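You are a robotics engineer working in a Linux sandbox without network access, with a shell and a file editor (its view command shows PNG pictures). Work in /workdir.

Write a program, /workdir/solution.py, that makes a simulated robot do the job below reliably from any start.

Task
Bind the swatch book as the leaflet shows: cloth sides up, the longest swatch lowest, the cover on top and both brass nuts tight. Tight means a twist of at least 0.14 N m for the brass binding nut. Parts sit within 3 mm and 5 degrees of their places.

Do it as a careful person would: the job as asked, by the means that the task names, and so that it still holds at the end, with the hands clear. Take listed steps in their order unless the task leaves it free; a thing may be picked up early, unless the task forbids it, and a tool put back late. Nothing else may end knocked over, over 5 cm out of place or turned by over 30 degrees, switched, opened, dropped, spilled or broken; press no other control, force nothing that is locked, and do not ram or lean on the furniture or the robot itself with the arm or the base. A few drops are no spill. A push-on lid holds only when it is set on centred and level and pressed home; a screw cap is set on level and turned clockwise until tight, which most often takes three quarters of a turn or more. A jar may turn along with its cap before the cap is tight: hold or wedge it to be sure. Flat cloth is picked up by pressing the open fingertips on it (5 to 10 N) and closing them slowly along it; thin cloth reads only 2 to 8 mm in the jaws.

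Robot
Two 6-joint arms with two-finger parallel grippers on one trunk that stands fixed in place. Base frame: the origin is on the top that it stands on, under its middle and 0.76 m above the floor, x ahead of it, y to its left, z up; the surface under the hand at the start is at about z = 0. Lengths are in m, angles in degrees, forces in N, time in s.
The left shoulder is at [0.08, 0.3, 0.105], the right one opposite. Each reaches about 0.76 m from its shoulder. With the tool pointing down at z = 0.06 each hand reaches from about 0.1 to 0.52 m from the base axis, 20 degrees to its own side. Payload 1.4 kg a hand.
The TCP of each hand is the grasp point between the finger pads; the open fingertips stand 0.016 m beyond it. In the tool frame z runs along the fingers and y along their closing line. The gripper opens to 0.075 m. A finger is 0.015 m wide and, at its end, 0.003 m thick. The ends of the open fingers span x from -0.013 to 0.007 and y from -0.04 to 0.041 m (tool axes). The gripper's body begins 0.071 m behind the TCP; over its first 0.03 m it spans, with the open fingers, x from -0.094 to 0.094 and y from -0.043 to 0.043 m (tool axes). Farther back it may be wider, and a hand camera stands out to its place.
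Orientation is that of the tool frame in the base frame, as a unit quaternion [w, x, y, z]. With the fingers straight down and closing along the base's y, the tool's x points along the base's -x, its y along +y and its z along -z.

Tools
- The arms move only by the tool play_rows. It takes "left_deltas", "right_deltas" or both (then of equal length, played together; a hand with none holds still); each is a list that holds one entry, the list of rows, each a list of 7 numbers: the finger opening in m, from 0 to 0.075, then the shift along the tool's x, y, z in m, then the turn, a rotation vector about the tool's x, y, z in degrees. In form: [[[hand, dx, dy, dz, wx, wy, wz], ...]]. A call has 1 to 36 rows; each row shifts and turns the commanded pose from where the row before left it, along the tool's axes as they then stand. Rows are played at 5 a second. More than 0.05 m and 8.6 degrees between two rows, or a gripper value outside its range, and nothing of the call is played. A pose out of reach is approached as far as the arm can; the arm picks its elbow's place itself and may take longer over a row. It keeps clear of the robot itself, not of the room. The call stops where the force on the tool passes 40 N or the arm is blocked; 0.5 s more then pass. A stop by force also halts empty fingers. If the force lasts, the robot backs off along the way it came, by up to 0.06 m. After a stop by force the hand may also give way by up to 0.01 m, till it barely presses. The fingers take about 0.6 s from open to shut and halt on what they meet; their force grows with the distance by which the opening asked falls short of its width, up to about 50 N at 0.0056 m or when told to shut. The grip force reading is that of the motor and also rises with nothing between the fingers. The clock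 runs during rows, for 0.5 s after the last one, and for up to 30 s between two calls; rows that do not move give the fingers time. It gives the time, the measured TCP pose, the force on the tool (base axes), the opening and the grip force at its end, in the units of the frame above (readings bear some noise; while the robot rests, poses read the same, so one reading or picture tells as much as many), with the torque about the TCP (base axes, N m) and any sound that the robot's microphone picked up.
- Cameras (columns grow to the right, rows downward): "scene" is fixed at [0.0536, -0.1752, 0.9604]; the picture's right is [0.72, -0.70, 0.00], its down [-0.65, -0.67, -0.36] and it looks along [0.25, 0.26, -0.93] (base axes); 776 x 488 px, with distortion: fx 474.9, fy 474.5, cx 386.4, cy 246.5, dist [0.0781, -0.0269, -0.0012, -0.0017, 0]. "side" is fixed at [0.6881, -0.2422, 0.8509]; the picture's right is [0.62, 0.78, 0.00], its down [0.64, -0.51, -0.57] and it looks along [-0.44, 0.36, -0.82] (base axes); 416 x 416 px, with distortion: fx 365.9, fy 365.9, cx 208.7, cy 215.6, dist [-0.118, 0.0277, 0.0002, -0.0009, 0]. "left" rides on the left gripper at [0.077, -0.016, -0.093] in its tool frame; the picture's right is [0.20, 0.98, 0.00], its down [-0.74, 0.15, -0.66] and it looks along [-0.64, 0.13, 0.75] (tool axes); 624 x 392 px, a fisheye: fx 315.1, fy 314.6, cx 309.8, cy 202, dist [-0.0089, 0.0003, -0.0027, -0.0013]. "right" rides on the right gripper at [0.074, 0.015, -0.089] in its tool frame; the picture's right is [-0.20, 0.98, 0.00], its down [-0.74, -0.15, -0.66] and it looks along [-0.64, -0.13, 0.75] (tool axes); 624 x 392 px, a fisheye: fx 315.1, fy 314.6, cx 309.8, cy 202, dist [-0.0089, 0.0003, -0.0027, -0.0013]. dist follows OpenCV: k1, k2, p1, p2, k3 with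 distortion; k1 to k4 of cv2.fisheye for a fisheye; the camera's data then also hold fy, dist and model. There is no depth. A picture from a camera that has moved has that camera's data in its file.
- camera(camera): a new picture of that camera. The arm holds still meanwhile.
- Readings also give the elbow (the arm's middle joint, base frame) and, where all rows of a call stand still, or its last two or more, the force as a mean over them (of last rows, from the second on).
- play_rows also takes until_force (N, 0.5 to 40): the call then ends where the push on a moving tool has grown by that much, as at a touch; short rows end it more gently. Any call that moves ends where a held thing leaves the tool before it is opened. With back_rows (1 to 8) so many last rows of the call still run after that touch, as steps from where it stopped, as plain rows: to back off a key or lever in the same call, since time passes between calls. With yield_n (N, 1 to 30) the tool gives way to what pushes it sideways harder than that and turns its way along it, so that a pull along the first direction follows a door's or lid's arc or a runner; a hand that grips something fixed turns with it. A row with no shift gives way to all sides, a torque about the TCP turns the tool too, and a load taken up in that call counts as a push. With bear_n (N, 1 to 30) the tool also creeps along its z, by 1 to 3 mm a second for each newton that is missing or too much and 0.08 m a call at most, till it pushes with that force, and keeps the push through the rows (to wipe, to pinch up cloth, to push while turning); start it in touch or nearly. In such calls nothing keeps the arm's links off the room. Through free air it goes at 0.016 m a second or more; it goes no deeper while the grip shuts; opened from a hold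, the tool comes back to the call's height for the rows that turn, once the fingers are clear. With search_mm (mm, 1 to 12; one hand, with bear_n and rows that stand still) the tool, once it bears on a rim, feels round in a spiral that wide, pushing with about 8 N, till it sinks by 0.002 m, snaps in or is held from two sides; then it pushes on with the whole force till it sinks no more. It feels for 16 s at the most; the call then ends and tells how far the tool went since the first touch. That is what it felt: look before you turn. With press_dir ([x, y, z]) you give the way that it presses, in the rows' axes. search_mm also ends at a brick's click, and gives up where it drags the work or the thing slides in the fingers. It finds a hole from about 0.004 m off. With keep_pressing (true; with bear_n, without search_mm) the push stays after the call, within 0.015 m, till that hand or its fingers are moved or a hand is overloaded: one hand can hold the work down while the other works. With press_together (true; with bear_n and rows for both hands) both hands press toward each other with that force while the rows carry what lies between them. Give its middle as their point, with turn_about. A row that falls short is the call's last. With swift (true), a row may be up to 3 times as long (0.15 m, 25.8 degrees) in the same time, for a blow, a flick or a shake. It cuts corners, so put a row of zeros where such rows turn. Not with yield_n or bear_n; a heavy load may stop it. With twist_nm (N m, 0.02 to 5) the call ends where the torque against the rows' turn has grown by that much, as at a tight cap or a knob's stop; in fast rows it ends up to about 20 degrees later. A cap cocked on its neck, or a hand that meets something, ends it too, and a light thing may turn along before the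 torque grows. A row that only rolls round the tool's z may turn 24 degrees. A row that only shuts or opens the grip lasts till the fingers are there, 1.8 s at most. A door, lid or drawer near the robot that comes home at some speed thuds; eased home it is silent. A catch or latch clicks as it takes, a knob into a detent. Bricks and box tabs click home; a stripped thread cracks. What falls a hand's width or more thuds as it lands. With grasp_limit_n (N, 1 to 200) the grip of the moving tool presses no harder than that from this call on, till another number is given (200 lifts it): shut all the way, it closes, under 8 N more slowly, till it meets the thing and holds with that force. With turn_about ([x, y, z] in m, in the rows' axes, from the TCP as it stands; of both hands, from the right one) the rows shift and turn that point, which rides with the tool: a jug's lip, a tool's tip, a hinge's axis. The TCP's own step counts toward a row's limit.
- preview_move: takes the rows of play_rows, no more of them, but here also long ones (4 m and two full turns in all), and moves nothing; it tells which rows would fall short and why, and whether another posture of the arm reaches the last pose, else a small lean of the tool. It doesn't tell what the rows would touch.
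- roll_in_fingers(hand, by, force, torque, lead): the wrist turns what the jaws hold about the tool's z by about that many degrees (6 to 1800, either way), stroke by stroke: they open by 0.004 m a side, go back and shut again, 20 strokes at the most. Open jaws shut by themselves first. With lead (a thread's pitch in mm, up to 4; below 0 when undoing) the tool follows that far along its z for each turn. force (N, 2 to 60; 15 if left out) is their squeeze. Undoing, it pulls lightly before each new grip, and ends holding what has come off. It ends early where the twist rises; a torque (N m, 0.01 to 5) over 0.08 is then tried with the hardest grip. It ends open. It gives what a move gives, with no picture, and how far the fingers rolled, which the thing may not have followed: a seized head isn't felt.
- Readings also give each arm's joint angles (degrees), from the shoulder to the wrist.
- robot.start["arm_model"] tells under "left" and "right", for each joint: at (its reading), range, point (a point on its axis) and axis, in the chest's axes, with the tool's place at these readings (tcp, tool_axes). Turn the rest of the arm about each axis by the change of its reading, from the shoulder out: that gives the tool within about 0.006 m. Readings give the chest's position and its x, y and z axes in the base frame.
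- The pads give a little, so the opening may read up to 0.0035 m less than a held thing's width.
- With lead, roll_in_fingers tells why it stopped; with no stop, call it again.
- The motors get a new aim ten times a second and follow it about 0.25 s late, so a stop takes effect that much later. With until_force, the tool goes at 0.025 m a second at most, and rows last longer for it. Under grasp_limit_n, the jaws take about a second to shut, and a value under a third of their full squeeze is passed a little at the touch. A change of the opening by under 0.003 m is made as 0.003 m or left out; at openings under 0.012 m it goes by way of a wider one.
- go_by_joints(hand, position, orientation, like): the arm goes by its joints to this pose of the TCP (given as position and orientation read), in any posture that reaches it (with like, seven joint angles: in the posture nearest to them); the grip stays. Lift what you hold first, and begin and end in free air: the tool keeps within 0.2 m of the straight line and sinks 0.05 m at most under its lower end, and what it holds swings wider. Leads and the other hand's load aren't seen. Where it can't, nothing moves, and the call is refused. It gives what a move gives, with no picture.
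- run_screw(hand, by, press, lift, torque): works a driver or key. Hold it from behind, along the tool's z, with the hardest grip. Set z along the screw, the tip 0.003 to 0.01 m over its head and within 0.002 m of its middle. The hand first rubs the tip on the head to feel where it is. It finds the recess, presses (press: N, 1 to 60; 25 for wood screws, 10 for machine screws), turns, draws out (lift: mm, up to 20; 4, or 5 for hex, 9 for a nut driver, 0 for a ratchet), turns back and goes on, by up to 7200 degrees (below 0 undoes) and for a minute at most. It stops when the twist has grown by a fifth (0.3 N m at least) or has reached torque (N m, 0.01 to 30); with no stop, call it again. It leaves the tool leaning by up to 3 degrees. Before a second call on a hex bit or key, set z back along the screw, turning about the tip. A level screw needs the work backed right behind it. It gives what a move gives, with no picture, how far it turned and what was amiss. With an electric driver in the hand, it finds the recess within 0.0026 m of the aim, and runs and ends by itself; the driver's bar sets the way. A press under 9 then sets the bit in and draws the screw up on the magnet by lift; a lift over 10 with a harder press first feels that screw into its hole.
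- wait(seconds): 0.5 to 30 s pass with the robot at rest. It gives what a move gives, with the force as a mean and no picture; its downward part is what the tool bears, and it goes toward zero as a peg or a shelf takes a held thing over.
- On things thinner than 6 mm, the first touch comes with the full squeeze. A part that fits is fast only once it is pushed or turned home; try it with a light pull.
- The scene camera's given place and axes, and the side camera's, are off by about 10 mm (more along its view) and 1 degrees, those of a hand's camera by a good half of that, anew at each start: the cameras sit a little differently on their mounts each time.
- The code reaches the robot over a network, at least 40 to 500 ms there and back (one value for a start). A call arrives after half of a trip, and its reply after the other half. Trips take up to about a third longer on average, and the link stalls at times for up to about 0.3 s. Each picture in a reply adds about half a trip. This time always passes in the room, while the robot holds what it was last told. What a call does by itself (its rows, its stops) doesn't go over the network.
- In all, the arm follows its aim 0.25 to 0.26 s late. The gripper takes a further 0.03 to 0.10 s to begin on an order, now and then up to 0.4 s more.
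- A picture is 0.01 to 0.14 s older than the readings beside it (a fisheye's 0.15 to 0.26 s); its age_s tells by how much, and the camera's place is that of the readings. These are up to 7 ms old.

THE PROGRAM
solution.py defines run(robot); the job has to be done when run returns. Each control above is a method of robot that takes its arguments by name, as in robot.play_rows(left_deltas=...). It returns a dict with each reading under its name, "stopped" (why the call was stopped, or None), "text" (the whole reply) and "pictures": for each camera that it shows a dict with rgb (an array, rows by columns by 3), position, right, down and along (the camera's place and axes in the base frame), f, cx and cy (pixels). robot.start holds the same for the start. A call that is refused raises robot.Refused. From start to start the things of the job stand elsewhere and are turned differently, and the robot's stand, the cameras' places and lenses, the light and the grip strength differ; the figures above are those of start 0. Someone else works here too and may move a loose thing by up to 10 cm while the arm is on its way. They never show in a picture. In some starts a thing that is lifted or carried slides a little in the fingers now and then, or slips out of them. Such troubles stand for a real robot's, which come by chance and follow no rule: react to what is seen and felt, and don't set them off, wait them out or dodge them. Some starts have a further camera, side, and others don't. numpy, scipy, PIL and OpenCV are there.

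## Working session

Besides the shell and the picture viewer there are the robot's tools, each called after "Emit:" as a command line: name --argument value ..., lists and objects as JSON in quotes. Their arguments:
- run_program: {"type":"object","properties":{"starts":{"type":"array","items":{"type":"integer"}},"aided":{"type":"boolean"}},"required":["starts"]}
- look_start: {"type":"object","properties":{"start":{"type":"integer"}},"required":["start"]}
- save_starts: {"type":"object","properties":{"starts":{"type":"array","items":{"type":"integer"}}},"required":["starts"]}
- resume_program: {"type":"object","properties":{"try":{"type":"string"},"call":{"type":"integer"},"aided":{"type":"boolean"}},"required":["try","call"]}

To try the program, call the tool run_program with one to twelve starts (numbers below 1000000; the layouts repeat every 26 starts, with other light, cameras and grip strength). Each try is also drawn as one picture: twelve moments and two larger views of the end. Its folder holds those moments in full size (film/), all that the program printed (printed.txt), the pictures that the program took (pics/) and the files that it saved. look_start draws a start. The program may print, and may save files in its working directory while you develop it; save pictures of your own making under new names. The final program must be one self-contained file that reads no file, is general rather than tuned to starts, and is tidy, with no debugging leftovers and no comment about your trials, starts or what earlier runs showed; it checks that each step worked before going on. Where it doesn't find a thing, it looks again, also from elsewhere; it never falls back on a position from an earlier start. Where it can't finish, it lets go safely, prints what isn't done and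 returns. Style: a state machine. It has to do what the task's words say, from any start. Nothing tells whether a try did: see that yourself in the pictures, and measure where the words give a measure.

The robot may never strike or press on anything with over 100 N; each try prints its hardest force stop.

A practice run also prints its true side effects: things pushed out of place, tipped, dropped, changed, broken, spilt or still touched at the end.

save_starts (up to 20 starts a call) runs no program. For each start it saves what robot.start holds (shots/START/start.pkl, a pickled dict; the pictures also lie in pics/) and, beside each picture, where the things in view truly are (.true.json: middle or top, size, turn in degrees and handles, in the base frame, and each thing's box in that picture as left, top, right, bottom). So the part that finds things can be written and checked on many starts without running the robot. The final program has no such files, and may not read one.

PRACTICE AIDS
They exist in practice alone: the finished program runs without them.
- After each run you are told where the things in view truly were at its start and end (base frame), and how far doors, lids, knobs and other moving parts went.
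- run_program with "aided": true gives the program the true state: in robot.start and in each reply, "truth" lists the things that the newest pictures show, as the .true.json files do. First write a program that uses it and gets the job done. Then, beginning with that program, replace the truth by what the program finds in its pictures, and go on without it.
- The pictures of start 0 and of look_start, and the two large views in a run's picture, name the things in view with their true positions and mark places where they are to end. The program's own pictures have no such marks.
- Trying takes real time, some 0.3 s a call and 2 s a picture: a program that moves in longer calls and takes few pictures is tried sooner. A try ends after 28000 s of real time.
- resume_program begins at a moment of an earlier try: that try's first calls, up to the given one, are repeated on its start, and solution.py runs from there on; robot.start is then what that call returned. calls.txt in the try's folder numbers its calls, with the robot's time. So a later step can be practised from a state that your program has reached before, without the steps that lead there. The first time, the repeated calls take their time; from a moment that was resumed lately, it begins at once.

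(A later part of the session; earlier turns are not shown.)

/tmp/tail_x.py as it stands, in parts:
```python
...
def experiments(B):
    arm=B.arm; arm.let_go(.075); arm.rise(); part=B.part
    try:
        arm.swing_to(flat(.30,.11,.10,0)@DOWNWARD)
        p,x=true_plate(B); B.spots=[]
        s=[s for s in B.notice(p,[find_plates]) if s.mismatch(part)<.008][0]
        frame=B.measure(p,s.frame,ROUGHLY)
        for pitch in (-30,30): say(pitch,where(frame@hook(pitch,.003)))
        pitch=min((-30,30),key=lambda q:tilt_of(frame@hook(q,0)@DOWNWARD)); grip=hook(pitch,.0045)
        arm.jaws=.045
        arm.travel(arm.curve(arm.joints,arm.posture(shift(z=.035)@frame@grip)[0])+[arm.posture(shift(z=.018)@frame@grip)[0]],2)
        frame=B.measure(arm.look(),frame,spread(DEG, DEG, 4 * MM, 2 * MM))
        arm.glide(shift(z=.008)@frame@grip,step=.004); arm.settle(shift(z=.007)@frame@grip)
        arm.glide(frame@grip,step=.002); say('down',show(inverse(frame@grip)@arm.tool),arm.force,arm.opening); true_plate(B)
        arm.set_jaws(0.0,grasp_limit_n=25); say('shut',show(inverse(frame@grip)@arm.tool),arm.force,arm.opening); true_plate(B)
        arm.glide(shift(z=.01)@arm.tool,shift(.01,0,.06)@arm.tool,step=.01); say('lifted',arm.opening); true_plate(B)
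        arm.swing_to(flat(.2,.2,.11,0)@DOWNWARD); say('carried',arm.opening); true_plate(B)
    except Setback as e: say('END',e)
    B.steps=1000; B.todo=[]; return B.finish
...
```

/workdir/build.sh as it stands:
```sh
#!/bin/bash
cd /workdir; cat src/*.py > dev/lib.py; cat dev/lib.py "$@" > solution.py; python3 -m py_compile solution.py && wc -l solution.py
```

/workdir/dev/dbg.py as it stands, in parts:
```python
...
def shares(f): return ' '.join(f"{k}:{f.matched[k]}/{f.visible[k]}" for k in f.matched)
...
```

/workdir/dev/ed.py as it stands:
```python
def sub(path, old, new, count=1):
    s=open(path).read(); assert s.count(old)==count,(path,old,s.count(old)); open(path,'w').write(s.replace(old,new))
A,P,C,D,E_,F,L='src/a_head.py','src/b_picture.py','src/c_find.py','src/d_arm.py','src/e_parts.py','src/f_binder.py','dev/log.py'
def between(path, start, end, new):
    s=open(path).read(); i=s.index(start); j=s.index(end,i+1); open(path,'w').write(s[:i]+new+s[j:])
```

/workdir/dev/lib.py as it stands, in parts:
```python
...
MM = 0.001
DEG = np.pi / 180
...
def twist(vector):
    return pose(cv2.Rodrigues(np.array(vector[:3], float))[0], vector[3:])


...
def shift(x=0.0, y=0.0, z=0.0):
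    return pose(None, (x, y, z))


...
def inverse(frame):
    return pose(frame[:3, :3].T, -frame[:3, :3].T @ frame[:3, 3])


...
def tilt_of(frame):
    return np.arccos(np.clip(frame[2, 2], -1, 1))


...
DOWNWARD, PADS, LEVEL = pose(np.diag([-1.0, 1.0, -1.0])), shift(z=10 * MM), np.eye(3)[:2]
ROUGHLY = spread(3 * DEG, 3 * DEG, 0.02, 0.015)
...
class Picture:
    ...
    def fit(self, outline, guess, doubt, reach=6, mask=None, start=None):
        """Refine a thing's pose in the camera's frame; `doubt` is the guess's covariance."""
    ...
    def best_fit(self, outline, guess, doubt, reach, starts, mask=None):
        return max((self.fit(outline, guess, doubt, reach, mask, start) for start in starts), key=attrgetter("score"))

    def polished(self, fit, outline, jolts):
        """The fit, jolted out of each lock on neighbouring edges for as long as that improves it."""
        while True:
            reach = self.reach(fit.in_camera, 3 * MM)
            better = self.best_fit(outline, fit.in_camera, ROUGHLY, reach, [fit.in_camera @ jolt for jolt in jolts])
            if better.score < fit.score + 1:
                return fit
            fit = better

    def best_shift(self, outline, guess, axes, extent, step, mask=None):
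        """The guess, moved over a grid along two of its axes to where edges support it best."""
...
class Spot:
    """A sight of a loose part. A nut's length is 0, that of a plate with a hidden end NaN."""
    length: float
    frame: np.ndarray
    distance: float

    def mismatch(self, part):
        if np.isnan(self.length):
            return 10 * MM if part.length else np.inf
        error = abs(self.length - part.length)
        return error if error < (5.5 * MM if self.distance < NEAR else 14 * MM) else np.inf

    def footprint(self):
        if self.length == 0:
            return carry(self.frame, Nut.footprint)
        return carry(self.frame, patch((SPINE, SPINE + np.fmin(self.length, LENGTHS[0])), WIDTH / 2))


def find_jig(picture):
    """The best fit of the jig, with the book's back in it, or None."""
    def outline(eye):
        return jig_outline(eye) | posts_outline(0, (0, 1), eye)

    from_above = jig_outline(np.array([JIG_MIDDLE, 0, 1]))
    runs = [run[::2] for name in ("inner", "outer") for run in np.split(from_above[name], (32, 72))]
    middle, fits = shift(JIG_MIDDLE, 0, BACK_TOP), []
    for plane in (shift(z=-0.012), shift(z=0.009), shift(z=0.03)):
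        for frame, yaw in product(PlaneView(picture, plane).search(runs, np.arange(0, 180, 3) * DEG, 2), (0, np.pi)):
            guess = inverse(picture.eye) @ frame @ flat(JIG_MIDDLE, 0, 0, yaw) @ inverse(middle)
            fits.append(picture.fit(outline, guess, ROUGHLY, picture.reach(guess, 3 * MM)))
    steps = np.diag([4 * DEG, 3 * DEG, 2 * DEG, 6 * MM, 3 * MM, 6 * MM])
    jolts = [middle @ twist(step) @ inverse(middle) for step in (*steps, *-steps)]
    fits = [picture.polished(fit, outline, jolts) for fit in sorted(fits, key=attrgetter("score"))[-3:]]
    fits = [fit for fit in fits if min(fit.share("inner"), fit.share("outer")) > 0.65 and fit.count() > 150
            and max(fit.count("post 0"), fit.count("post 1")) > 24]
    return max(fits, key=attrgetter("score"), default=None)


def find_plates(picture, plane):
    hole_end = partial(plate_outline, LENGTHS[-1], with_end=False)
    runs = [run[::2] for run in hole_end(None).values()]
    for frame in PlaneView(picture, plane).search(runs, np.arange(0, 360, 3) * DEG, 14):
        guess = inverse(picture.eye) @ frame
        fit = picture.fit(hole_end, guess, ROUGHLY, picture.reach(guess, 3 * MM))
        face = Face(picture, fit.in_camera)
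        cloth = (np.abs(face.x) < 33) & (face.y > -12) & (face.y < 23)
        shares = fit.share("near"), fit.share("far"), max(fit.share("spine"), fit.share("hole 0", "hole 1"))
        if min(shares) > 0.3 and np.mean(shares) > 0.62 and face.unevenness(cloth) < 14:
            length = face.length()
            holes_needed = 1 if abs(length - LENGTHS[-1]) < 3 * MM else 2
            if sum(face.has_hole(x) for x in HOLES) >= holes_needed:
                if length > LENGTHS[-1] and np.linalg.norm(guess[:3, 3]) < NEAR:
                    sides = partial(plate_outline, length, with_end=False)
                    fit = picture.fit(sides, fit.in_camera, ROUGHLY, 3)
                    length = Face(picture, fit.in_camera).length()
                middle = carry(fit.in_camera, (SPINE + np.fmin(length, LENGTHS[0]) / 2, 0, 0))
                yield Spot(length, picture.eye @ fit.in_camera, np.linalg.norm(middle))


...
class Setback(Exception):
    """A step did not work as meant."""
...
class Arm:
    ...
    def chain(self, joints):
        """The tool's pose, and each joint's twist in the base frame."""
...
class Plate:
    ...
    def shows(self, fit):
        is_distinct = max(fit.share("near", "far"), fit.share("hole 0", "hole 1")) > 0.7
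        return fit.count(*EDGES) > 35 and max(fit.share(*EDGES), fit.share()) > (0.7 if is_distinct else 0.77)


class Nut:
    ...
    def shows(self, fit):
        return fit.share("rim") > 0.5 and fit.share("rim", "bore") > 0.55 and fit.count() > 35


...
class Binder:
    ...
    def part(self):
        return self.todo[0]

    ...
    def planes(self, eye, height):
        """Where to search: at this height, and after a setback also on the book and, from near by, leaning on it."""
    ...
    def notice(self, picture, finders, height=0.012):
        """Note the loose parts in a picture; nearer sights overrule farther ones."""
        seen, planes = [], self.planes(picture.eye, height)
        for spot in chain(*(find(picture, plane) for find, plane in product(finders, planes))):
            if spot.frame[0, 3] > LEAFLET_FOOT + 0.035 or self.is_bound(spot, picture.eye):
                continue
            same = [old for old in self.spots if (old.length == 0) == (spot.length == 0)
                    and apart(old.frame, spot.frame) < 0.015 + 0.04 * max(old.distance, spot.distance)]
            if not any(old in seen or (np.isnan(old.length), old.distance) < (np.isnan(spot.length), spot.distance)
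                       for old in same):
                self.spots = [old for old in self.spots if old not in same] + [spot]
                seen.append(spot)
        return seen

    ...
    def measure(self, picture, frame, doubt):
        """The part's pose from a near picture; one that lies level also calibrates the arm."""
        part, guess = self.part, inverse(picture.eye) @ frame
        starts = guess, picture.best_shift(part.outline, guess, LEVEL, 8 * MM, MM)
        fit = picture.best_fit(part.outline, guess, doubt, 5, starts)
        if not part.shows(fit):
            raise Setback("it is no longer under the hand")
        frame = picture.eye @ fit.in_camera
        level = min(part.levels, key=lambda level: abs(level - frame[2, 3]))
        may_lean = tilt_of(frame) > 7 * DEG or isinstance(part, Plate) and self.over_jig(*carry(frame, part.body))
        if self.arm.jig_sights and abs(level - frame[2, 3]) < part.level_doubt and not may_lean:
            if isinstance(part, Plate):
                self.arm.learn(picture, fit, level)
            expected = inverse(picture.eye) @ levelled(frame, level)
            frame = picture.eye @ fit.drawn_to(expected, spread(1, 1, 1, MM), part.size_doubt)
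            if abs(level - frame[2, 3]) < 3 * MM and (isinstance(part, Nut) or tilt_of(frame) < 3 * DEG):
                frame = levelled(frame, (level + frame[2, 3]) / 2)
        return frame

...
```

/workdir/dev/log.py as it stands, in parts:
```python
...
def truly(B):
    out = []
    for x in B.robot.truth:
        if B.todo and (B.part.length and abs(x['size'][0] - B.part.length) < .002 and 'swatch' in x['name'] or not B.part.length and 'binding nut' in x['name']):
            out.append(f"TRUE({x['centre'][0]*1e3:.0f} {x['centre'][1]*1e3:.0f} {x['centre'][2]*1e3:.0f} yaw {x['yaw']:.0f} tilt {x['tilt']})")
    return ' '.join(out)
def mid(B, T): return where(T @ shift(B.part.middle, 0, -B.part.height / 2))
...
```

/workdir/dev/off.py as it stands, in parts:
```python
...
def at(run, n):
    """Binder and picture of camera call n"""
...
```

```bash
cd /workdir && cat src/d_arm.py
```

```text
# --------------------------------------------------------------------------------------------
# An arm: kinematics, calibration from what its camera sees, and motion
# --------------------------------------------------------------------------------------------

class Setback(Exception):
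    """A step did not work as meant."""


def lifted(tool):
    """The pose at travelling height, or above."""
    return shift(z=max(0.0, TRAVEL - tool[2, 3])) @ tool


class Arm:
    JOINTS = [0, 1, 3, 4, 5, 6]
    # Calibration: joint offsets, joint sag per lever, camera mount, the jig's x, y and yaw.
    PRIOR = np.r_[np.zeros(6), 0, -0.03, -0.02, -0.15, -0.25, 0, np.zeros(9)]
    PRIOR_SPREAD = np.r_[0.009, 0.015, 0.015, 0.04, 0.04, 0.04, 1e-6, 0.04, 0.04, 0.1, 0.15, 1e-6,
                         [0.008] * 3, [0.006] * 3, 0.02, 0.02, 0.03]
    FRICTION = 0.2 * DEG
    AHEAD, FOLDED = np.radians((0, 25, 75, 80, 90, 0)), np.radians((0, -20, 95, 85, 90, 0))
    PLAY = spread(0.12 * DEG, 0.12 * DEG, 0.6 * MM, 0.4 * MM)

    def __init__(self, robot, side):
        self.robot, self.side = robot, side
        start = robot.start
        model = start["arm_model"][side]
        chest = pose(np.array(start["chest axes"]).T, start["chest position"])
        self.home = np.radians(model["at"])[self.JOINTS]
        self.limits = np.radians(model["range"])[self.JOINTS]
        self.points = carry(chest, np.array(model["point"])[self.JOINTS])
        axes = np.array(model["axis"])[self.JOINTS] @ chest[:3, :3].T
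        self.axes = axes / np.linalg.norm(axes, axis=1, keepdims=True)
        self.home_tool = chest @ pose(Rotation.from_matrix(np.array(model["tool_axes"]).T).as_matrix(), model["tcp"])
        self.parked = self.FOLDED + (60 * DEG * np.sign(self.points[0, 1] * self.axes[0, 2]), 0, 0, 0, 0, 0)
        self.take(start)
        self.command = self.read_tool
        self.trim = np.zeros(6)
        self.jaws = self.sent_jaws = WIDE_OPEN
        self.stopped, self.caution, self.load = False, 0.0, None
        self.nominal_mount = inverse(self.read_tool) @ camera_pose(start["pictures"][side])
        self.sightings, self.mount_fits, self.first_jig = [], [], None
        self.adopt(self.PRIOR)

    # Kinematics

    def chain(self, joints):
        """The tool's pose, and each joint's twist in the base frame."""
        frame, twists = np.eye(4), np.empty((6, 6))
        for index, (point, axis, angle) in enumerate(zip(self.points, self.axes, joints - self.home)):
            (x, y, z), (a, b, c) = frame[:3, :3] @ point + frame[:3, 3], frame[:3, :3] @ axis
            twists[:, index] = a, b, c, y * c - z * b, z * a - x * c, x * b - y * a
            rotation = cv2.Rodrigues(axis * angle)[0]
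            frame = frame @ pose(rotation, point - rotation @ point)
        return frame @ self.home_tool, twists

    def levers(self, joints):
        tool, twists = self.chain(joints)
        x, y, _ = carry(tool, (-0.04, 0, -0.12))
        return twists[5] + twists[0] * y - twists[1] * x

    def true_chain(self, joints, levers=None):
        levers = self.levers(joints) if levers is None else levers
        tool, twists = self.chain(joints + self.calibration[:6] + self.calibration[6:12] * levers)
        twists[3:] += self.datum_lever @ twists[:3]
        return self.datum @ tool, twists

    def solve(self, goal, joints, chain=None):
        """Joints near the given ones that put the tool at the goal, and how far they miss it."""
        joints, scale = joints.copy(), np.repeat([0.2, 1.0], 3)
        for _ in range(25):
            tool, twists = (chain or self.true_chain)(joints)
            error = untwist(inverse(tool) @ goal) * scale
            if np.linalg.norm(error) < 2e-5:
                break
            jacobian = (adjoint(inverse(tool)) @ twists) * scale[:, None]
            step = np.linalg.solve(jacobian.T @ jacobian + 2e-5 * np.eye(6), jacobian.T @ error)
            joints += step * min(1.0, 0.4 / (np.abs(step).max() + 1e-9))
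        return joints, np.linalg.norm(error)

    def solve_bent(self, goal, joints, least):
        """Joints for the goal, drawn toward the arm's base until the elbow is bent at least by this angle."""
        for inward in np.arange(0, 0.1, 2 * MM):
            found = self.solve(shift(*-inward * unit(self.outward(goal))) @ goal, joints)[0]
            if found[2] >= least:
                break
        return found

    def outward(self, frame):
        """The level way from the arm's base to a frame."""
        return (frame[:3, 3] - self.points[0]) * (1, 1, 0)

    def overreach(self, tool):
        """How far hand and wrist stand out past the leaflet, which leans back, or what stands upright to its right."""
        x, y, z = np.vstack([carry(tool, HAND), carry(tool, WRIST) + WRIST_BULGE * unit(self.outward(tool))]).T
        lean = 0 if self.first_jig is None else np.interp(self.jig[1, 3] - y, LEAFLET_END, (LEAFLET_LEAN, 0))
        return max(0.0, *(x + self.caution - LEAFLET_FOOT - lean * z))

    def intrusion(self, tool):
        """How far the load in the shut fingers reaches into the room round the arm's own shoulder."""
        if self.jaws or self.load is None:
            return 0.0
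        return max(0.0, SHOULDER_ROOM - np.hypot(*(carry(tool, self.load) - self.points[0])[:, :2].T).min())

    def rough_posture(self, goal):
        bearing = np.arctan2(*self.outward(goal @ shift(-0.044, 0, -0.185))[1::-1])
        roll = wrapped(yaw_of(goal) - bearing - np.pi)
        return np.r_[bearing * np.sign(self.axes[0, 2]), np.radians([25, 80, 70, 90]), roll * np.sign(self.axes[5, 2])]

    def posture(self, goal):
        """The elbow-up joints for a tool pose, and the angle by which they keep off their limits."""
        joints, miss = self.solve(goal, self.rough_posture(goal))
        room = np.minimum(joints - self.limits[:, 0], self.limits[:, 1] - joints) - (0, 0, 26 * DEG, 0, 0, 0)
        return joints, room.min() if miss < 0.5 * MM else -np.inf

    def reaches(self, *goals, margin=2 * DEG):
        return (all(abs(self.rough_posture(goal)[5]) < self.limits[5, 1] + 15 * DEG for goal in goals)
                and all(self.posture(goal)[1] > margin for goal in goals))

    # Calibration

    @property
    def mount(self):
        return self.nominal_mount @ twist(self.calibration[12:18])

    @property
    def jig(self):
        x, y, yaw = self.calibration[18:]
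        return self.first_jig @ flat(x, y, 0, yaw)

    @property
    def jig_sights(self):
        return sum(sighting[-1] is None for sighting in self.sightings)

    @property
    def tool(self):
        return self.true_chain(self.joints)[0]

    def eye_at(self, joints):
        return self.true_chain(joints)[0] @ self.mount

    def learn_mount(self, picture):
        """Find the camera's place on the hand from the fingers in its picture."""
        outline, guess = partial(finger_outline, self.opening), inverse(self.nominal_mount)
        lever = adjoint(self.nominal_mount)
        doubt = lever @ np.diag(self.PRIOR_SPREAD[12:18] ** 2) @ lever.T
        starts = [picture.best_shift(outline, shift(z=depth) @ guess, guess[:2, :3], 11 * MM, MM, picture.lens)
                  for depth in np.arange(-15, 16, 6) * MM]
        fit = max((picture.fit(outline, guess, doubt, 6, picture.lens, start) for start in starts), key=Fit.count)
        if min(fit.share("one"), fit.share("other")) < 0.6:
            return False
        self.mount_fits.append((untwist(guess @ inverse(fit.in_camera)), lever.T @ fit.information @ lever))
        self.calibrate()
        return True

    def learn(self, picture, fit, height=None):
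        """Calibrate with a sight of the jig, or of a thing that lies level at a known height."""
        noise = np.linalg.inv(fit.information + np.linalg.inv(spread(0.5, 0.5, 0.1, 0.1))) + self.PLAY
        if height is not None:
            noise += spread(0.15 * DEG, 1.0, 1.0, 0.3 * MM)
        joints = picture.joints
        self.sightings.append((joints, self.levers(joints), fit.in_camera, np.linalg.inv(noise), height))
        self.calibrate()
        picture.eye = self.eye_at(joints)

    def adopt(self, calibration):
        """Take on a calibration. Its datum: with the arm straight ahead, the TCP is where it is read."""
        self.calibration, levers = calibration, self.levers(self.AHEAD)
        tool, twists = self.chain(self.AHEAD + calibration[:6] + calibration[6:12] * levers)
        self.datum = shift(*(self.chain(self.AHEAD)[0] - tool)[:3, 3])
        self.datum_lever = adjoint(self.datum)[3:, :3]
        moves = -(adjoint(shift(*-tool[:3, 3])) @ twists)[3:]
        self.datum_moves = np.hstack([moves, moves * levers])

    def calibrate(self):
        for _ in range(3):
            normal = np.diag(self.PRIOR_SPREAD ** -2)
            gradient = normal @ (self.calibration - self.PRIOR)
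            for value, information in self.mount_fits:
                normal[12:18, 12:18] += information
                gradient[12:18] += information @ (self.calibration[12:18] - value)
            for joints, levers, in_camera, information, height in self.sightings:
                tool, twists = self.true_chain(joints, levers)
                seen = tool @ self.mount @ in_camera
                error = untwist(inverse(self.jig if height is None else levelled(seen, height)) @ seen)
                moves = np.hstack([twists, twists * levers])
                moves[3:] += self.datum_moves
                jig_moves = -np.eye(6)[:, [3, 4, 2]] * (height is None)
                jacobian = np.hstack([adjoint(inverse(seen)) @ moves, adjoint(inverse(in_camera)), jig_moves])
                weight = information / max(1.0, np.sqrt(error @ information @ error / 12))
                normal += jacobian.T @ weight @ jacobian
                gradient += jacobian.T @ weight @ error
            self.adopt(self.calibration - np.linalg.solve(normal, gradient))

    # Readings

    def take(self, reply):
        side = self.side
        w, x, y, z = reply[f"{side}_orientation"]
        self.read_tool = pose(Rotation.from_quat([x, y, z, w]).as_matrix(), reply[f"{side}_position"])
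        rough = np.radians(reply[f"{side}_joint angles"])[self.JOINTS]
        self.joints = self.solve(self.read_tool, rough, self.chain)[0]
        self.opening = reply[f"{side}_opening"]
        self.force = np.array(reply.get(f"{side}_mean force", reply[f"{side}_wrist_force"]))
        self.reply = reply

    def picture_from(self, data):
        """A picture of the hand's camera, with the hand itself masked out."""
        picture = Picture(data, self.eye_at(self.joints))
        picture.joints = self.joints
        camera = inverse(self.mount)
        bodies = [box_edges((-0.09, 0.012), (-0.07, 0.07), (-0.1, -0.066))]
        corner = FINGER_EDGES + (0, self.opening / 2, 0)
        base = np.vstack([(6 * MM, self.opening / 2, -0.056), corner[5] + [(0, 2 * MM, -9 * MM), (-0.05, 0, -0.02)]])
        for part in (corner[[0, 1, 2, 3, 4]], np.vstack([corner[[1, 2, 4, 5]], base])):
            bodies += [part, part * (1, -1, 1)]
        picture.clear = picture.without(*(carry(camera, body) for body in bodies))
        return picture

    def look(self):
        return self.picture_from(self.robot.camera(camera=self.side)["pictures"][self.side])

    # Motion

    def row(self, start, end):
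        step = untwist(inverse(start) @ end)
        return [float(value) for value in (self.jaws, *step[3:], *np.degrees(step[:3]))]

    def play(self, poses, hold, **options):
        """Set the jaws, then lead the command through these poses (as read); tell whether it got to the last."""
        frames = [self.command] * (1 if self.jaws == self.sent_jaws else 2)
        most = 20 * DEG if options.get("swift") else 8.4 * DEG
        for goal in poses:
            last, step = frames[-1], untwist(inverse(frames[-1]) @ goal)
            count = max(1, int(np.ceil(max(np.linalg.norm(step[:3]) / most, np.linalg.norm(step[3:]) / 0.045))))
            frames += [blend(last, goal, (index + 1) / count) for index in range(count)]
        frames += frames[-1:] * hold
        return all(self.play_rows(frames[first:first + 37], **options) for first in range(0, len(frames) - 1, 36))

    def play_rows(self, frames, **options):
        rows = [self.row(start, end) for start, end in zip(frames, frames[1:])]
        self.take(self.robot.play_rows(**{f"{self.side}_deltas": [rows]}, **options))
        self.command, self.sent_jaws = frames[-1], self.jaws
        self.stopped = bool(self.reply["stopped"] or "out of reach" in self.reply["text"])
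        self.caution += 8 * MM * ("leant on" in self.reply["text"])
        lag = untwist(inverse(self.command) @ self.read_tool)
        lags = np.linalg.norm(lag[3:]) > 0.025 or np.linalg.norm(lag[:3]) > 6 * DEG
        at_ease = self.tool[2, 3] > TRAVEL - 8 * MM and self.joints[2] > 60 * DEG
        if self.stopped or (lags and at_ease):
            self.resync()
        return not (self.stopped or lags)

    def resync(self):
        """Infer the command from where the arm rests."""
        self.command = self.chain(self.joints + self.trim)[0]

    def follow(self, path, hold=1, **options):
        """Move along a path of joints, leading each by what its friction would make it trail."""
        poses = []
        for last, goal in zip([self.joints] + path, path):
            lead = self.trim + self.FRICTION * np.clip((goal - last) / (0.1 * DEG), -1, 1)
            for joints in self.paced(last, goal):
                poses.append(self.chain(np.clip(joints + lead, *(self.limits + (DEG, -DEG)).T))[0])
        return self.play(poses, hold, **options)

    def paced(self, last, goal):
        """A step of the joints in as many pieces as it needs, for a nearly straight arm sways if it bends fast."""
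        pace = np.interp(min(last[2], goal[2]) / DEG, (25, 60, 70), (0.8, 7, 10)) * DEG
        return np.linspace(last, goal, int(abs(goal[2] - last[2]) / pace) + 2)[1:]

    def retrim(self, joints):
        self.trim = np.clip(self.trim + 0.4 * (joints - self.joints), -1.5 * DEG, 1.5 * DEG)

    def straight(self, *goals, step=0.02, angle=8.01 * DEG):
        """The path of joints for straight lines through true tool poses."""
        path, last = [self.joints], self.tool
        for goal in goals:
            way = untwist(inverse(last) @ goal)
            count = max(1, int(np.ceil(max(np.linalg.norm(way[:3]) / angle, np.linalg.norm(way[3:]) / step))))
            for index in range(count):
                path.append(self.solve_bent(blend(last, goal, (index + 1) / count), path[-1], 35 * DEG))
            last = goal
        return path[1:]

    def curve(self, first, final):
        """The path of joints round the arm's base, arching over the book and clear of shoulder and leaflet."""
        ends = start, goal = self.true_chain(first)[0], self.true_chain(final)[0]
        steps = max(np.abs(final - first).max() / (6.5 * DEG), np.linalg.norm((goal - start)[:3, 3]) / 0.028) + 1

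        def excess(measure):
            return max(0.0, measure(frame) - np.interp(share, (0, 1), [measure(end) for end in ends]))

        path = []
        for share in np.linspace(0, 1, int(steps) + 2)[1:]:
            share -= 0.3 * np.sin(2 * np.pi * share) / (2 * np.pi)
            joints = first + share * (final - first)
            frame = self.true_chain(joints)[0]
            arch = min(TRAVEL + 0.01, *(end[2, 3] + 0.6 * apart(end, frame) for end in ends))
            frame[2, 3] = max(frame[2, 3], arch, start[2, 3] + share * (goal[2, 3] - start[2, 3]))
            while (push := excess(self.intrusion)) > MM:
                frame = shift(*push * unit(self.outward(frame))) @ frame
            frame[0, 3] = min(frame[0, 3], max(start[0, 3], goal[0, 3], LEAFLET_FOOT - 0.08))
            frame[0, 3] -= excess(self.overreach)
            path.append(self.solve_bent(frame, joints, min(joints[2] - DEG, 40 * DEG)))
        return path

    def route(self, *postures):
        """The path of joints through free air to these postures; a low hand rises first, a parked one turns in."""
        path = [self.joints]
        if self.tool[2, 3] < TRAVEL - 0.015:
            path += self.straight(lifted(self.tool))
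        for posture in (self.FOLDED,) * self.is_parked + postures:
            path += self.curve(path[-1], posture)
        return path[1:]

    def sketch(self, *postures, short_rows=0):
        """The route to these postures as rows for a preview: up to nine long ones, then the short last ones."""
        path = self.route(*postures)
        split = max(0, len(path) - short_rows)
        path = path[:split][::-(split // 9 + 1)][::-1] + path[split:]
        poses = [self.chain(joints + self.trim)[0] for joints in path]
        return [self.row(start, end) for start, end in zip([self.command] + poses, poses)]

    def travel(self, path, hold):
        if not self.follow(path, hold):
            raise Setback(f"the {self.side} arm was stopped: {self.reply['stopped'] or 'it fell short'}")

    def glide(self, *goals, step=0.02, hold=1):
        self.travel(self.straight(*goals, step=step), hold)

    def swing(self, *postures):
        self.travel(self.route(*postures), 2)
        self.retrim(postures[-1])

    def swing_to(self, goal):
        self.swing(self.posture(goal)[0])

    def look_from(self, posture):
        """A picture from this posture, or from as near to it as the arm gets."""
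        with suppress(Setback):
            self.swing(posture)
        return self.look()

    def rise(self, step=8 * MM):
        """Lift the hand to its travelling height; aslant, toward open ground, if the robot itself is in the way."""
        try:
            self.glide(lifted(self.tool), step=step)
        except Setback:
            if "would meet" not in self.reply["text"]:
                raise
            self.glide(shift(*0.03 * unit((0.25, 0, 0) - self.outward(self.tool))) @ lifted(self.tool), step=step)

    @property
    def is_parked(self):
        return bool(np.abs(self.joints - self.parked).max() < 5 * DEG)

    def park(self):
        if not self.is_parked:
            self.swing(self.FOLDED, self.parked)

    def miss(self, goal):
        return np.linalg.norm(untwist(inverse(self.tool) @ goal) * (0.03, 0.03, 0.03, 1, 1, 0.5))

    def settle(self, goal, tolerance=0.6 * MM, tries=4):
        """Nudge the tool, in free air, until it rests on the goal."""
        for _ in range(tries):
            if self.miss(goal) < tolerance:
                break
            self.glide(goal)
            self.retrim(self.solve(goal, self.joints)[0])

    def set_jaws(self, opening, **options):
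        self.jaws, self.sent_jaws = opening, None
        self.play([], 0, **options)

    def let_go(self, opening):
        strained = self.stopped
        self.set_jaws(opening)
        if strained:
            self.resync()
```

```bash
cd /workdir && cat > /tmp/p1.py <<'EOF'
exec(open('/workdir/dev/ed.py').read())
sub(C,'''    distance: float

    def mismatch''','''    distance: float
    score: float = 0.0

    def mismatch''')
sub(C,'yield Spot(length, picture.eye @ fit.in_camera, np.linalg.norm(middle))','yield Spot(length, picture.eye @ fit.in_camera, np.linalg.norm(middle), fit.score)')
sub(F,'''        seen, planes = [], self.planes(picture.eye, height)
        for spot in chain(*(find(picture, plane) for find, plane in product(finders, planes))):
''','''        seen, planes = [], self.planes(picture.eye, height)
        sights = chain(*(find(picture, plane) for find, plane in product(finders, planes)))
        for spot in sorted(sights, key=attrgetter("score"), reverse=True):
''')
EOF
python3 /tmp/p1.py; ls runs | tail -12; cat > /tmp/t1.py <<'EOF'
exec(open('/workdir/dev/off.py').read())
import time
def tru(B):
    return truly(B)
for run,n in [('037_start32',181),('037_start32',207),('037_start32',215),('037_start32',242),('037_start32',245),('039_start32',162)]:
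    B,p=at(run,n); B.setbacks=max(1,B.setbacks); B.spots=[]
    print(run,n,tru(B))
    t=time.time()
    for pl in B.planes(p.eye,.012):
        for s in find_plates(p,pl):
            if s.mismatch(B.part)<.02 or abs(s.length-B.part.length)<.015: print('   ',f'{np.degrees(tilt_of(pl)):.0f}',f'{s.length*1e3:.0f}',mid(B,s.frame),f'{s.score:.0f}')
    print(time.time()-t)
EOF
python3 /tmp/t1.py
```

```text
036_start178
036_start191
036_start193
036_start32
036_start41
036_start42
036_start57
036_start80
036_start82
037_start32
038_start32
039_start32
037_start32 181 TRUE(334 85 10 yaw -90 tilt 16)
    0 122 (333.0 87.6 11.6 yaw -90.7 tilt -0.4 1.1) 45
    0 nan (278.8 87.6 25.2 yaw -91.2 tilt 0.2 0.2) 64
    15 nan (279.1 87.8 20.4 yaw -90.3 tilt 16.0 1.4) 39
    30 129 (333.5 86.1 10.2 yaw -90.7 tilt 19.1 0.7) 58
5.368131160736084
037_start32 207 TRUE(334 85 10 yaw -90 tilt 16)
    0 126 (330.7 85.2 8.1 yaw -91.4 tilt 1.7 1.7) 60
    0 nan (277.8 86.6 25.6 yaw -91.7 tilt -0.5 -0.2) 55
    15 126 (330.9 85.4 13.5 yaw -91.3 tilt 12.6 1.5) 59
    15 nan (278.4 89.5 31.0 yaw -93.7 tilt 15.9 -6.4) 34
    30 129 (332.4 85.1 10.8 yaw -91.1 tilt 18.0 0.0) 70
    30 nan (279.1 88.0 32.4 yaw -91.8 tilt 25.7 -2.6) 44
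5.751288175582886
037_start32 215 TRUE(336 85 8 yaw -90 tilt 14)
    0 126 (335.1 88.2 10.4 yaw -90.6 tilt 2.9 0.4) 50
    0 nan (278.5 88.0 25.1 yaw -91.2 tilt 0.3 0.4) 62
    0 nan (278.6 88.0 25.2 yaw -91.2 tilt 0.2 0.4) 62
    15 nan (284.7 95.2 36.4 yaw -92.8 tilt -7.5 -1.6) 38
    15 128 (335.4 89.3 14.5 yaw -90.7 tilt 13.9 -1.3) 47
    15 nan (284.2 93.2 28.2 yaw -90.1 tilt 12.5 1.9) 37
    30 129 (335.6 87.6 9.8 yaw -90.7 tilt 18.0 -0.2) 58
5.282692193984985
037_start32 242 TRUE(336 85 8 yaw -90 tilt 14)
    0 130 (332.5 88.4 10.0 yaw -90.5 tilt 4.1 2.6) 54
    15 128 (332.4 83.6 15.5 yaw -90.6 tilt 12.7 2.7) 60
    30 128 (334.7 86.1 12.2 yaw -90.1 tilt 19.0 1.5) 58
7.004502058029175
037_start32 245 TRUE(336 85 8 yaw -90 tilt 14)
    0 nan (417.7 10.6 9.5 yaw -84.5 tilt 0.6 0.2) 43
    30 124 (334.9 81.8 13.6 yaw -91.2 tilt 20.6 3.3) 41
6.06407356262207Traceback (most recent call last):
  File "/tmp/t1.py", line 6, in <module>
    B,p=at(run,n); B.setbacks=max(1,B.setbacks); B.spots=[]
        ~~^^^^^^^
  File "<string>", line 51, in at
  File "<string>", line 97, in cp
  File "<string>", line 83, in cp
  File "<string>", line 68, in cp
  File "<string>", line 7, in cp
ValueError: max() iterable argument is empty
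```

```bash
cd /workdir && ls runs/039_start32 runs/039_start32/cp runs/039_start32/pics; tail -5 runs/039_start32/log.txt; cat > /tmp/t1.py <<'EOF'
exec(open('/workdir/dev/off.py').read())
import time
steps = np.diag([8 * DEG, 3 * DEG, 2 * DEG, 3 * MM, 2 * MM, 4 * MM])
for run,n in [('037_start32',181),('037_start32',207),('037_start32',215),('037_start32',242),('037_start32',245),('039_start32',163),('036_start167',222),('036_start32',164)]:
    try: B,p=at(run,n)
    except Exception as e: print(run,n,e); continue
    B.setbacks=max(1,B.setbacks); B.spots=[]
    print(run,n,truly(B)); part=B.part
    for s in B.notice(p,[find_plates]):
        if abs(s.length-part.length)<.012:
            g=inverse(p.eye)@s.frame
            fit=p.best_fit(part.outline,g,ROUGHLY,5,(g,p.best_shift(part.outline,g,LEVEL,8*MM,MM)))
            print('   m',mid(B,p.eye@fit.in_camera),f'{fit.score:.0f}',shares(fit))
            m=shift(part.middle); fit=p.polished(fit,part.outline,[m@twist(s)@inverse(m) for s in (*steps,*-steps)])
            print('   p',mid(B,p.eye@fit.in_camera),f'{fit.score:.0f}',shares(fit))
EOF
python3 /tmp/t1.py
```

```text
runs/039_start32:
calls.txt
film
film.png
log.txt
pics
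printed.txt
replies.pkl
solution.py

runs/039_start32/pics:
199_left.json
199_left.png
    TRUE(327 86 17 yaw -90 tilt 34)
    seen 97@(347,359,17,-68) 122@(318,113,32,-91)
037_start32 181 TRUE(334 85 10 yaw -90 tilt 16)
    seen 129@(335,115,12,-91) 86@(414,33,15,-85)
   m (333.3 86.0 9.1 yaw -90.8 tilt 17.5 -0.1) 63 spine:18/18 near:24/24 far:37/37 hole 0:15/20 hole 1:7/15 end:9/9
   p (333.3 86.0 9.1 yaw -90.8 tilt 17.5 -0.1) 63 spine:18/18 near:24/24 far:37/37 hole 0:15/20 hole 1:7/15 end:9/9
037_start32 207 TRUE(334 85 10 yaw -90 tilt 16)
    seen 129@(334,114,13,-91) 90@(412,35,16,-85)
   m (332.4 85.0 9.5 yaw -91.1 tilt 16.9 -0.6) 77 spine:18/18 near:36/37 far:37/37 hole 0:16/20 hole 1:17/20 end:13/14
   p (332.4 85.0 9.4 yaw -91.1 tilt 16.8 -0.6) 78 spine:18/18 near:37/37 far:37/37 hole 0:18/20 hole 1:17/20 end:13/14
037_start32 215 TRUE(336 85 8 yaw -90 tilt 14)
    seen 129@(337,116,12,-91) 86@(414,33,14,-85)
   m (335.4 87.4 8.8 yaw -90.7 tilt 15.4 -0.5) 66 spine:17/18 near:22/22 far:37/37 hole 0:13/20 hole 1:14/20 end:10/10
   p (335.4 87.4 8.8 yaw -90.7 tilt 15.4 -0.5) 66 spine:17/18 near:22/22 far:37/37 hole 0:13/20 hole 1:14/20 end:10/10
037_start32 242 TRUE(336 85 8 yaw -90 tilt 14)
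    seen 128@(333,112,16,-91) 86@(412,39,16,-84)
   m (332.5 85.1 14.7 yaw -90.6 tilt 12.0 3.1) 66 spine:17/18 near:36/37 far:37/37 hole 0:6/20 hole 1:5/20 end:10/14
   p (335.1 91.7 5.9 yaw -90.0 tilt 13.4 0.5) 72 spine:18/18 near:37/37 far:37/37 hole 0:19/20 hole 1:12/20 end:13/14
037_start32 245 TRUE(336 85 8 yaw -90 tilt 14)
    seen nan@(415,39,11,-84) 124@(336,110,13,-91)
   m (334.9 82.1 13.2 yaw -91.2 tilt 20.4 3.2) 40 spine:4/18 near:11/36 far:35/37 hole 0:17/20 hole 1:15/20 end:0/10
   p (336.1 90.7 3.7 yaw -90.3 tilt 13.7 0.2) 74 spine:18/18 near:37/37 far:37/37 hole 0:20/20 hole 1:20/20 end:14/14
039_start32 163 max() iterable argument is empty
036_start167 222 TRUE(330 141 23 yaw -95 tilt 30)
    seen 122@(332,164,23,-94) 120@(280,160,42,-92) 86@(384,119,20,-102) nan@(301,-100,17,-87)
   m (328.7 141.3 21.4 yaw -95.0 tilt 26.0 3.7) 60 spine:18/18 near:34/34 far:32/34 hole 0:3/20 hole 1:8/20 end:10/14
   p (329.6 141.3 22.0 yaw -95.0 tilt 29.0 3.4) 68 spine:18/18 near:33/34 far:32/34 hole 0:15/20 hole 1:19/20 end:9/14
   m (278.0 142.5 36.4 yaw -93.3 tilt 12.9 -8.1) 48 spine:8/8 near:33/33 far:23/34 hole 0:8/20 hole 1:11/20 end:0/8
   p (278.0 144.2 36.4 yaw -95.4 tilt 14.7 -13.4) 55 spine:9/9 near:33/33 far:34/34 hole 0:10/20 hole 1:1/20 end:0/8
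036_start32 164 TRUE(330 84 16 yaw -90 tilt 31)
    seen 128@(329,115,21,-91)
   m (327.8 86.2 18.8 yaw -91.3 tilt 29.9 -0.8) 72 spine:17/18 near:36/37 far:37/37 hole 0:12/20 hole 1:20/20 end:13/14
   p (328.9 84.0 15.5 yaw -91.4 tilt 29.2 -0.6) 74 spine:16/18 near:37/37 far:37/37 hole 0:19/20 hole 1:20/20 end:14/14ls: cannot access 'runs/039_start32/cp': No such file or directory
```

```bash
cd /workdir && cat > /tmp/p1.py <<'EOF'
exec(open('/workdir/dev/ed.py').read())
sub(P,'''    def polished(self, fit, outline, jolts):
        """The fit, jolted out of each lock on neighbouring edges for as long as that improves it."""
        while True:
''','''    def polished(self, fit, outline, middle, steps):
        """The fit, jolted about its middle out of each lock on neighbouring edges for as long as that improves it."""
        jolts = [middle @ twist(sign * step) @ inverse(middle) for sign, step in product((1, -1), np.diag(steps))]
        while True:
''')
sub(C,'''    steps = np.diag([4 * DEG, 3 * DEG, 2 * DEG, 6 * MM, 3 * MM, 6 * MM])
    jolts = [middle @ twist(step) @ inverse(middle) for step in (*steps, *-steps)]
    fits = [picture.polished(fit, outline, jolts) for fit in sorted(fits, key=attrgetter("score"))[-3:]]
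''','''    steps = 4 * DEG, 3 * DEG, 2 * DEG, 6 * MM, 3 * MM, 6 * MM
    fits = [picture.polished(fit, outline, middle, steps) for fit in sorted(fits, key=attrgetter("score"))[-3:]]
''')
sub(F,'''        fit = picture.best_fit(part.outline, guess, doubt, 5, starts)
        if not part.shows(fit):
            raise Setback("it is no longer under the hand")
''','''        fit = picture.best_fit(part.outline, guess, doubt, 5, starts)
        if self.setbacks and isinstance(part, Plate):
            steps = 8 * DEG, 3 * DEG, 2 * DEG, 3 * MM, 2 * MM, 4 * MM
            fit = picture.polished(fit, part.outline, shift(part.middle), steps)
        if not part.shows(fit):
            raise Setback("it is no longer under the hand")
''')
EOF
python3 /tmp/p1.py; sed -i 's/arm.swing_to(flat(.30,.11,.10,0)@DOWNWARD)/arm.swing_to(flat(.30,.11,.10,0)@DOWNWARD)/; s/s.mismatch(part)<.008/abs(s.length-part.length)<.012/' /tmp/tail_x.py; ./build.sh dev/dbg.py dev/log.py /tmp/tail_x.py
```

```text
1987 solution.py
```

Emit:
resume_program --try "036_start32" --call 161 --aided true

```text
start 32: the program ran to its end; ended at 360 s after 19 calls; force stops 0; side effects: none; picture: runs/040_start32/film.png
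truly, at the start (base frame, m): blue canvas swatch middle [0.37, -0.21, 0.015], turned -109.0 degrees; beige canvas swatch middle [0.193, 0.281, 0.015], turned -68.0 degrees; green canvas swatch middle [0.429, 0.377, 0.015], turned -68.0 degrees; yellow canvas swatch middle [0.209, -0.155, 0.015], turned -109.0 degrees; red canvas swatch middle [0.272, 0.313, 0.015], turned -68.0 degrees; grey canvas swatch middle [0.451, -0.237, 0.015], turned -109.0 degrees; teal canvas swatch middle [0.29, -0.182, 0.015], turned -109.0 degrees; orange canvas swatch middle [0.35, 0.345, 0.015], turned -68.0 degrees; swatch book cover middle [0.415, 0.027, 0.015], turned -84.0 degrees; brass binding nut middle [0.132, 0.077, 0.007], turned 136.0 degrees; brass binding nut middle [0.378, 0.181, 0.007], turned -71.0 degrees; swatch rest middle [0.311, 0.329, 0.007], turned -68.0 degrees; rain hood middle [0.36, -0.4, 0.016], turned 0.0 degrees; swatch rest middle [0.33, -0.196, 0.007], turned -109.0 degrees; cracked louver middle [0.23, -0.41, 0.017], turned 0.0 degrees; knurled hood nut middle [0.5, -0.49, 0.012], turned 0.0 degrees
truly, at the end (base frame, m): blue canvas swatch middle [0.28, 0.063, 0.013], turned -90.0 degrees; beige canvas swatch middle [0.279, 0.069, 0.017], turned -90.0 degrees; green canvas swatch middle [0.279, 0.074, 0.021], turned -90.0 degrees; yellow canvas swatch middle [0.279, 0.079, 0.025], turned -90.0 degrees; red canvas swatch middle [0.326, 0.086, 0.017], turned -90.0 degrees; grey canvas swatch middle [0.451, -0.238, 0.015], turned -109.0 degrees; teal canvas swatch middle [0.29, -0.183, 0.015], turned -109.0 degrees; orange canvas swatch middle [0.35, 0.345, 0.015], turned -68.0 degrees; swatch book cover middle [0.415, 0.027, 0.015], turned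 -84.0 degrees; brass binding nut middle [0.132, 0.077, 0.007], turned 136.0 degrees; brass binding nut middle [0.378, 0.181, 0.007], turned -71.0 degrees; swatch book back middle [0.279, 0.061, 0.031], turned -90.0 degrees; swatch rest middle [0.311, 0.329, 0.007], turned -68.0 degrees; cracked louver middle [0.23, -0.41, 0.017], turned 0.0 degrees; scrap tray middle [0.215, -0.56, 0.014], turned 0.0 degrees; swatch rest middle [0.415, 0.027, 0.007], turned -84.0 degrees
```

```bash
cd /workdir; cat runs/040_start32/log.txt; ls runs/040_start32/pics
```

```text
    TRUE(327 86 17 yaw -90 tilt 34)
    seen 97@(347,359,17,-68) 122@(318,113,32,-91)
    measure (325.6 88.3 16.8 yaw -91.0 tilt 31.5 -0.6) spine:18/18 near:37/37 far:34/34 hole 0:20/20 hole 1:19/20 end:14/14 TRUE(327 86 17 yaw -90 tilt 34)
-30 (329.5 116.7 33.7 yaw 179.0 tilt -3.4 0.1)
30 (341.5 116.6 20.7 yaw 179.2 tilt -51.2 0.9)
    measure (325.5 87.9 16.7 yaw -91.0 tilt 31.6 -0.6) spine:13/13 near:37/37 far:32/32 hole 0:20/20 hole 1:19/20 end:13/14 TRUE(327 86 17 yaw -90 tilt 34)
    settled [0.8 -0.9 0.2 | -0.0 0.1 0.1] trim [-0.16  0.11 -0.22  0.37 -0.21 -0.  ]
down [0.2 -0.3 -6.2 | 0.2 -0.0 0.0] [ 1.3 -1.6  4.9] 0.045
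    TRUE(327 86 17 yaw -90 tilt 33)
shut [-2.3 -0.8 -3.9 | 0.4 -0.6 -0.1] [ 2.15 -1.34  3.6 ] 0.0
    TRUE(326 86 16 yaw -90 tilt 32)
lifted 0.0
    TRUE(326 86 17 yaw -90 tilt 33)
carried 0.0
    TRUE(326 86 17 yaw -90 tilt 33)
END 360.2 180 previews 0 todo 0
199_left.json
199_left.png
202_left.json
202_left.png
209_left.json
209_left.png
211_left.json
211_left.png
213_left.json
213_left.png
215_left.json
215_left.png
```

```bash
cd /workdir && python3 -c "
import cv2,numpy as np
ims=[cv2.resize(cv2.imread(f'runs/040_start32/pics/{n}_left.png')[60:330,130:490],None,fx=2.5,fy=2.5,interpolation=cv2.INTER_CUBIC) for n in (202,209,211,213)]
cv2.imwrite('v/a.png',np.vstack([np.hstack(ims[:2]),np.hstack(ims[2:])]))"
```

```text
(no output)
```

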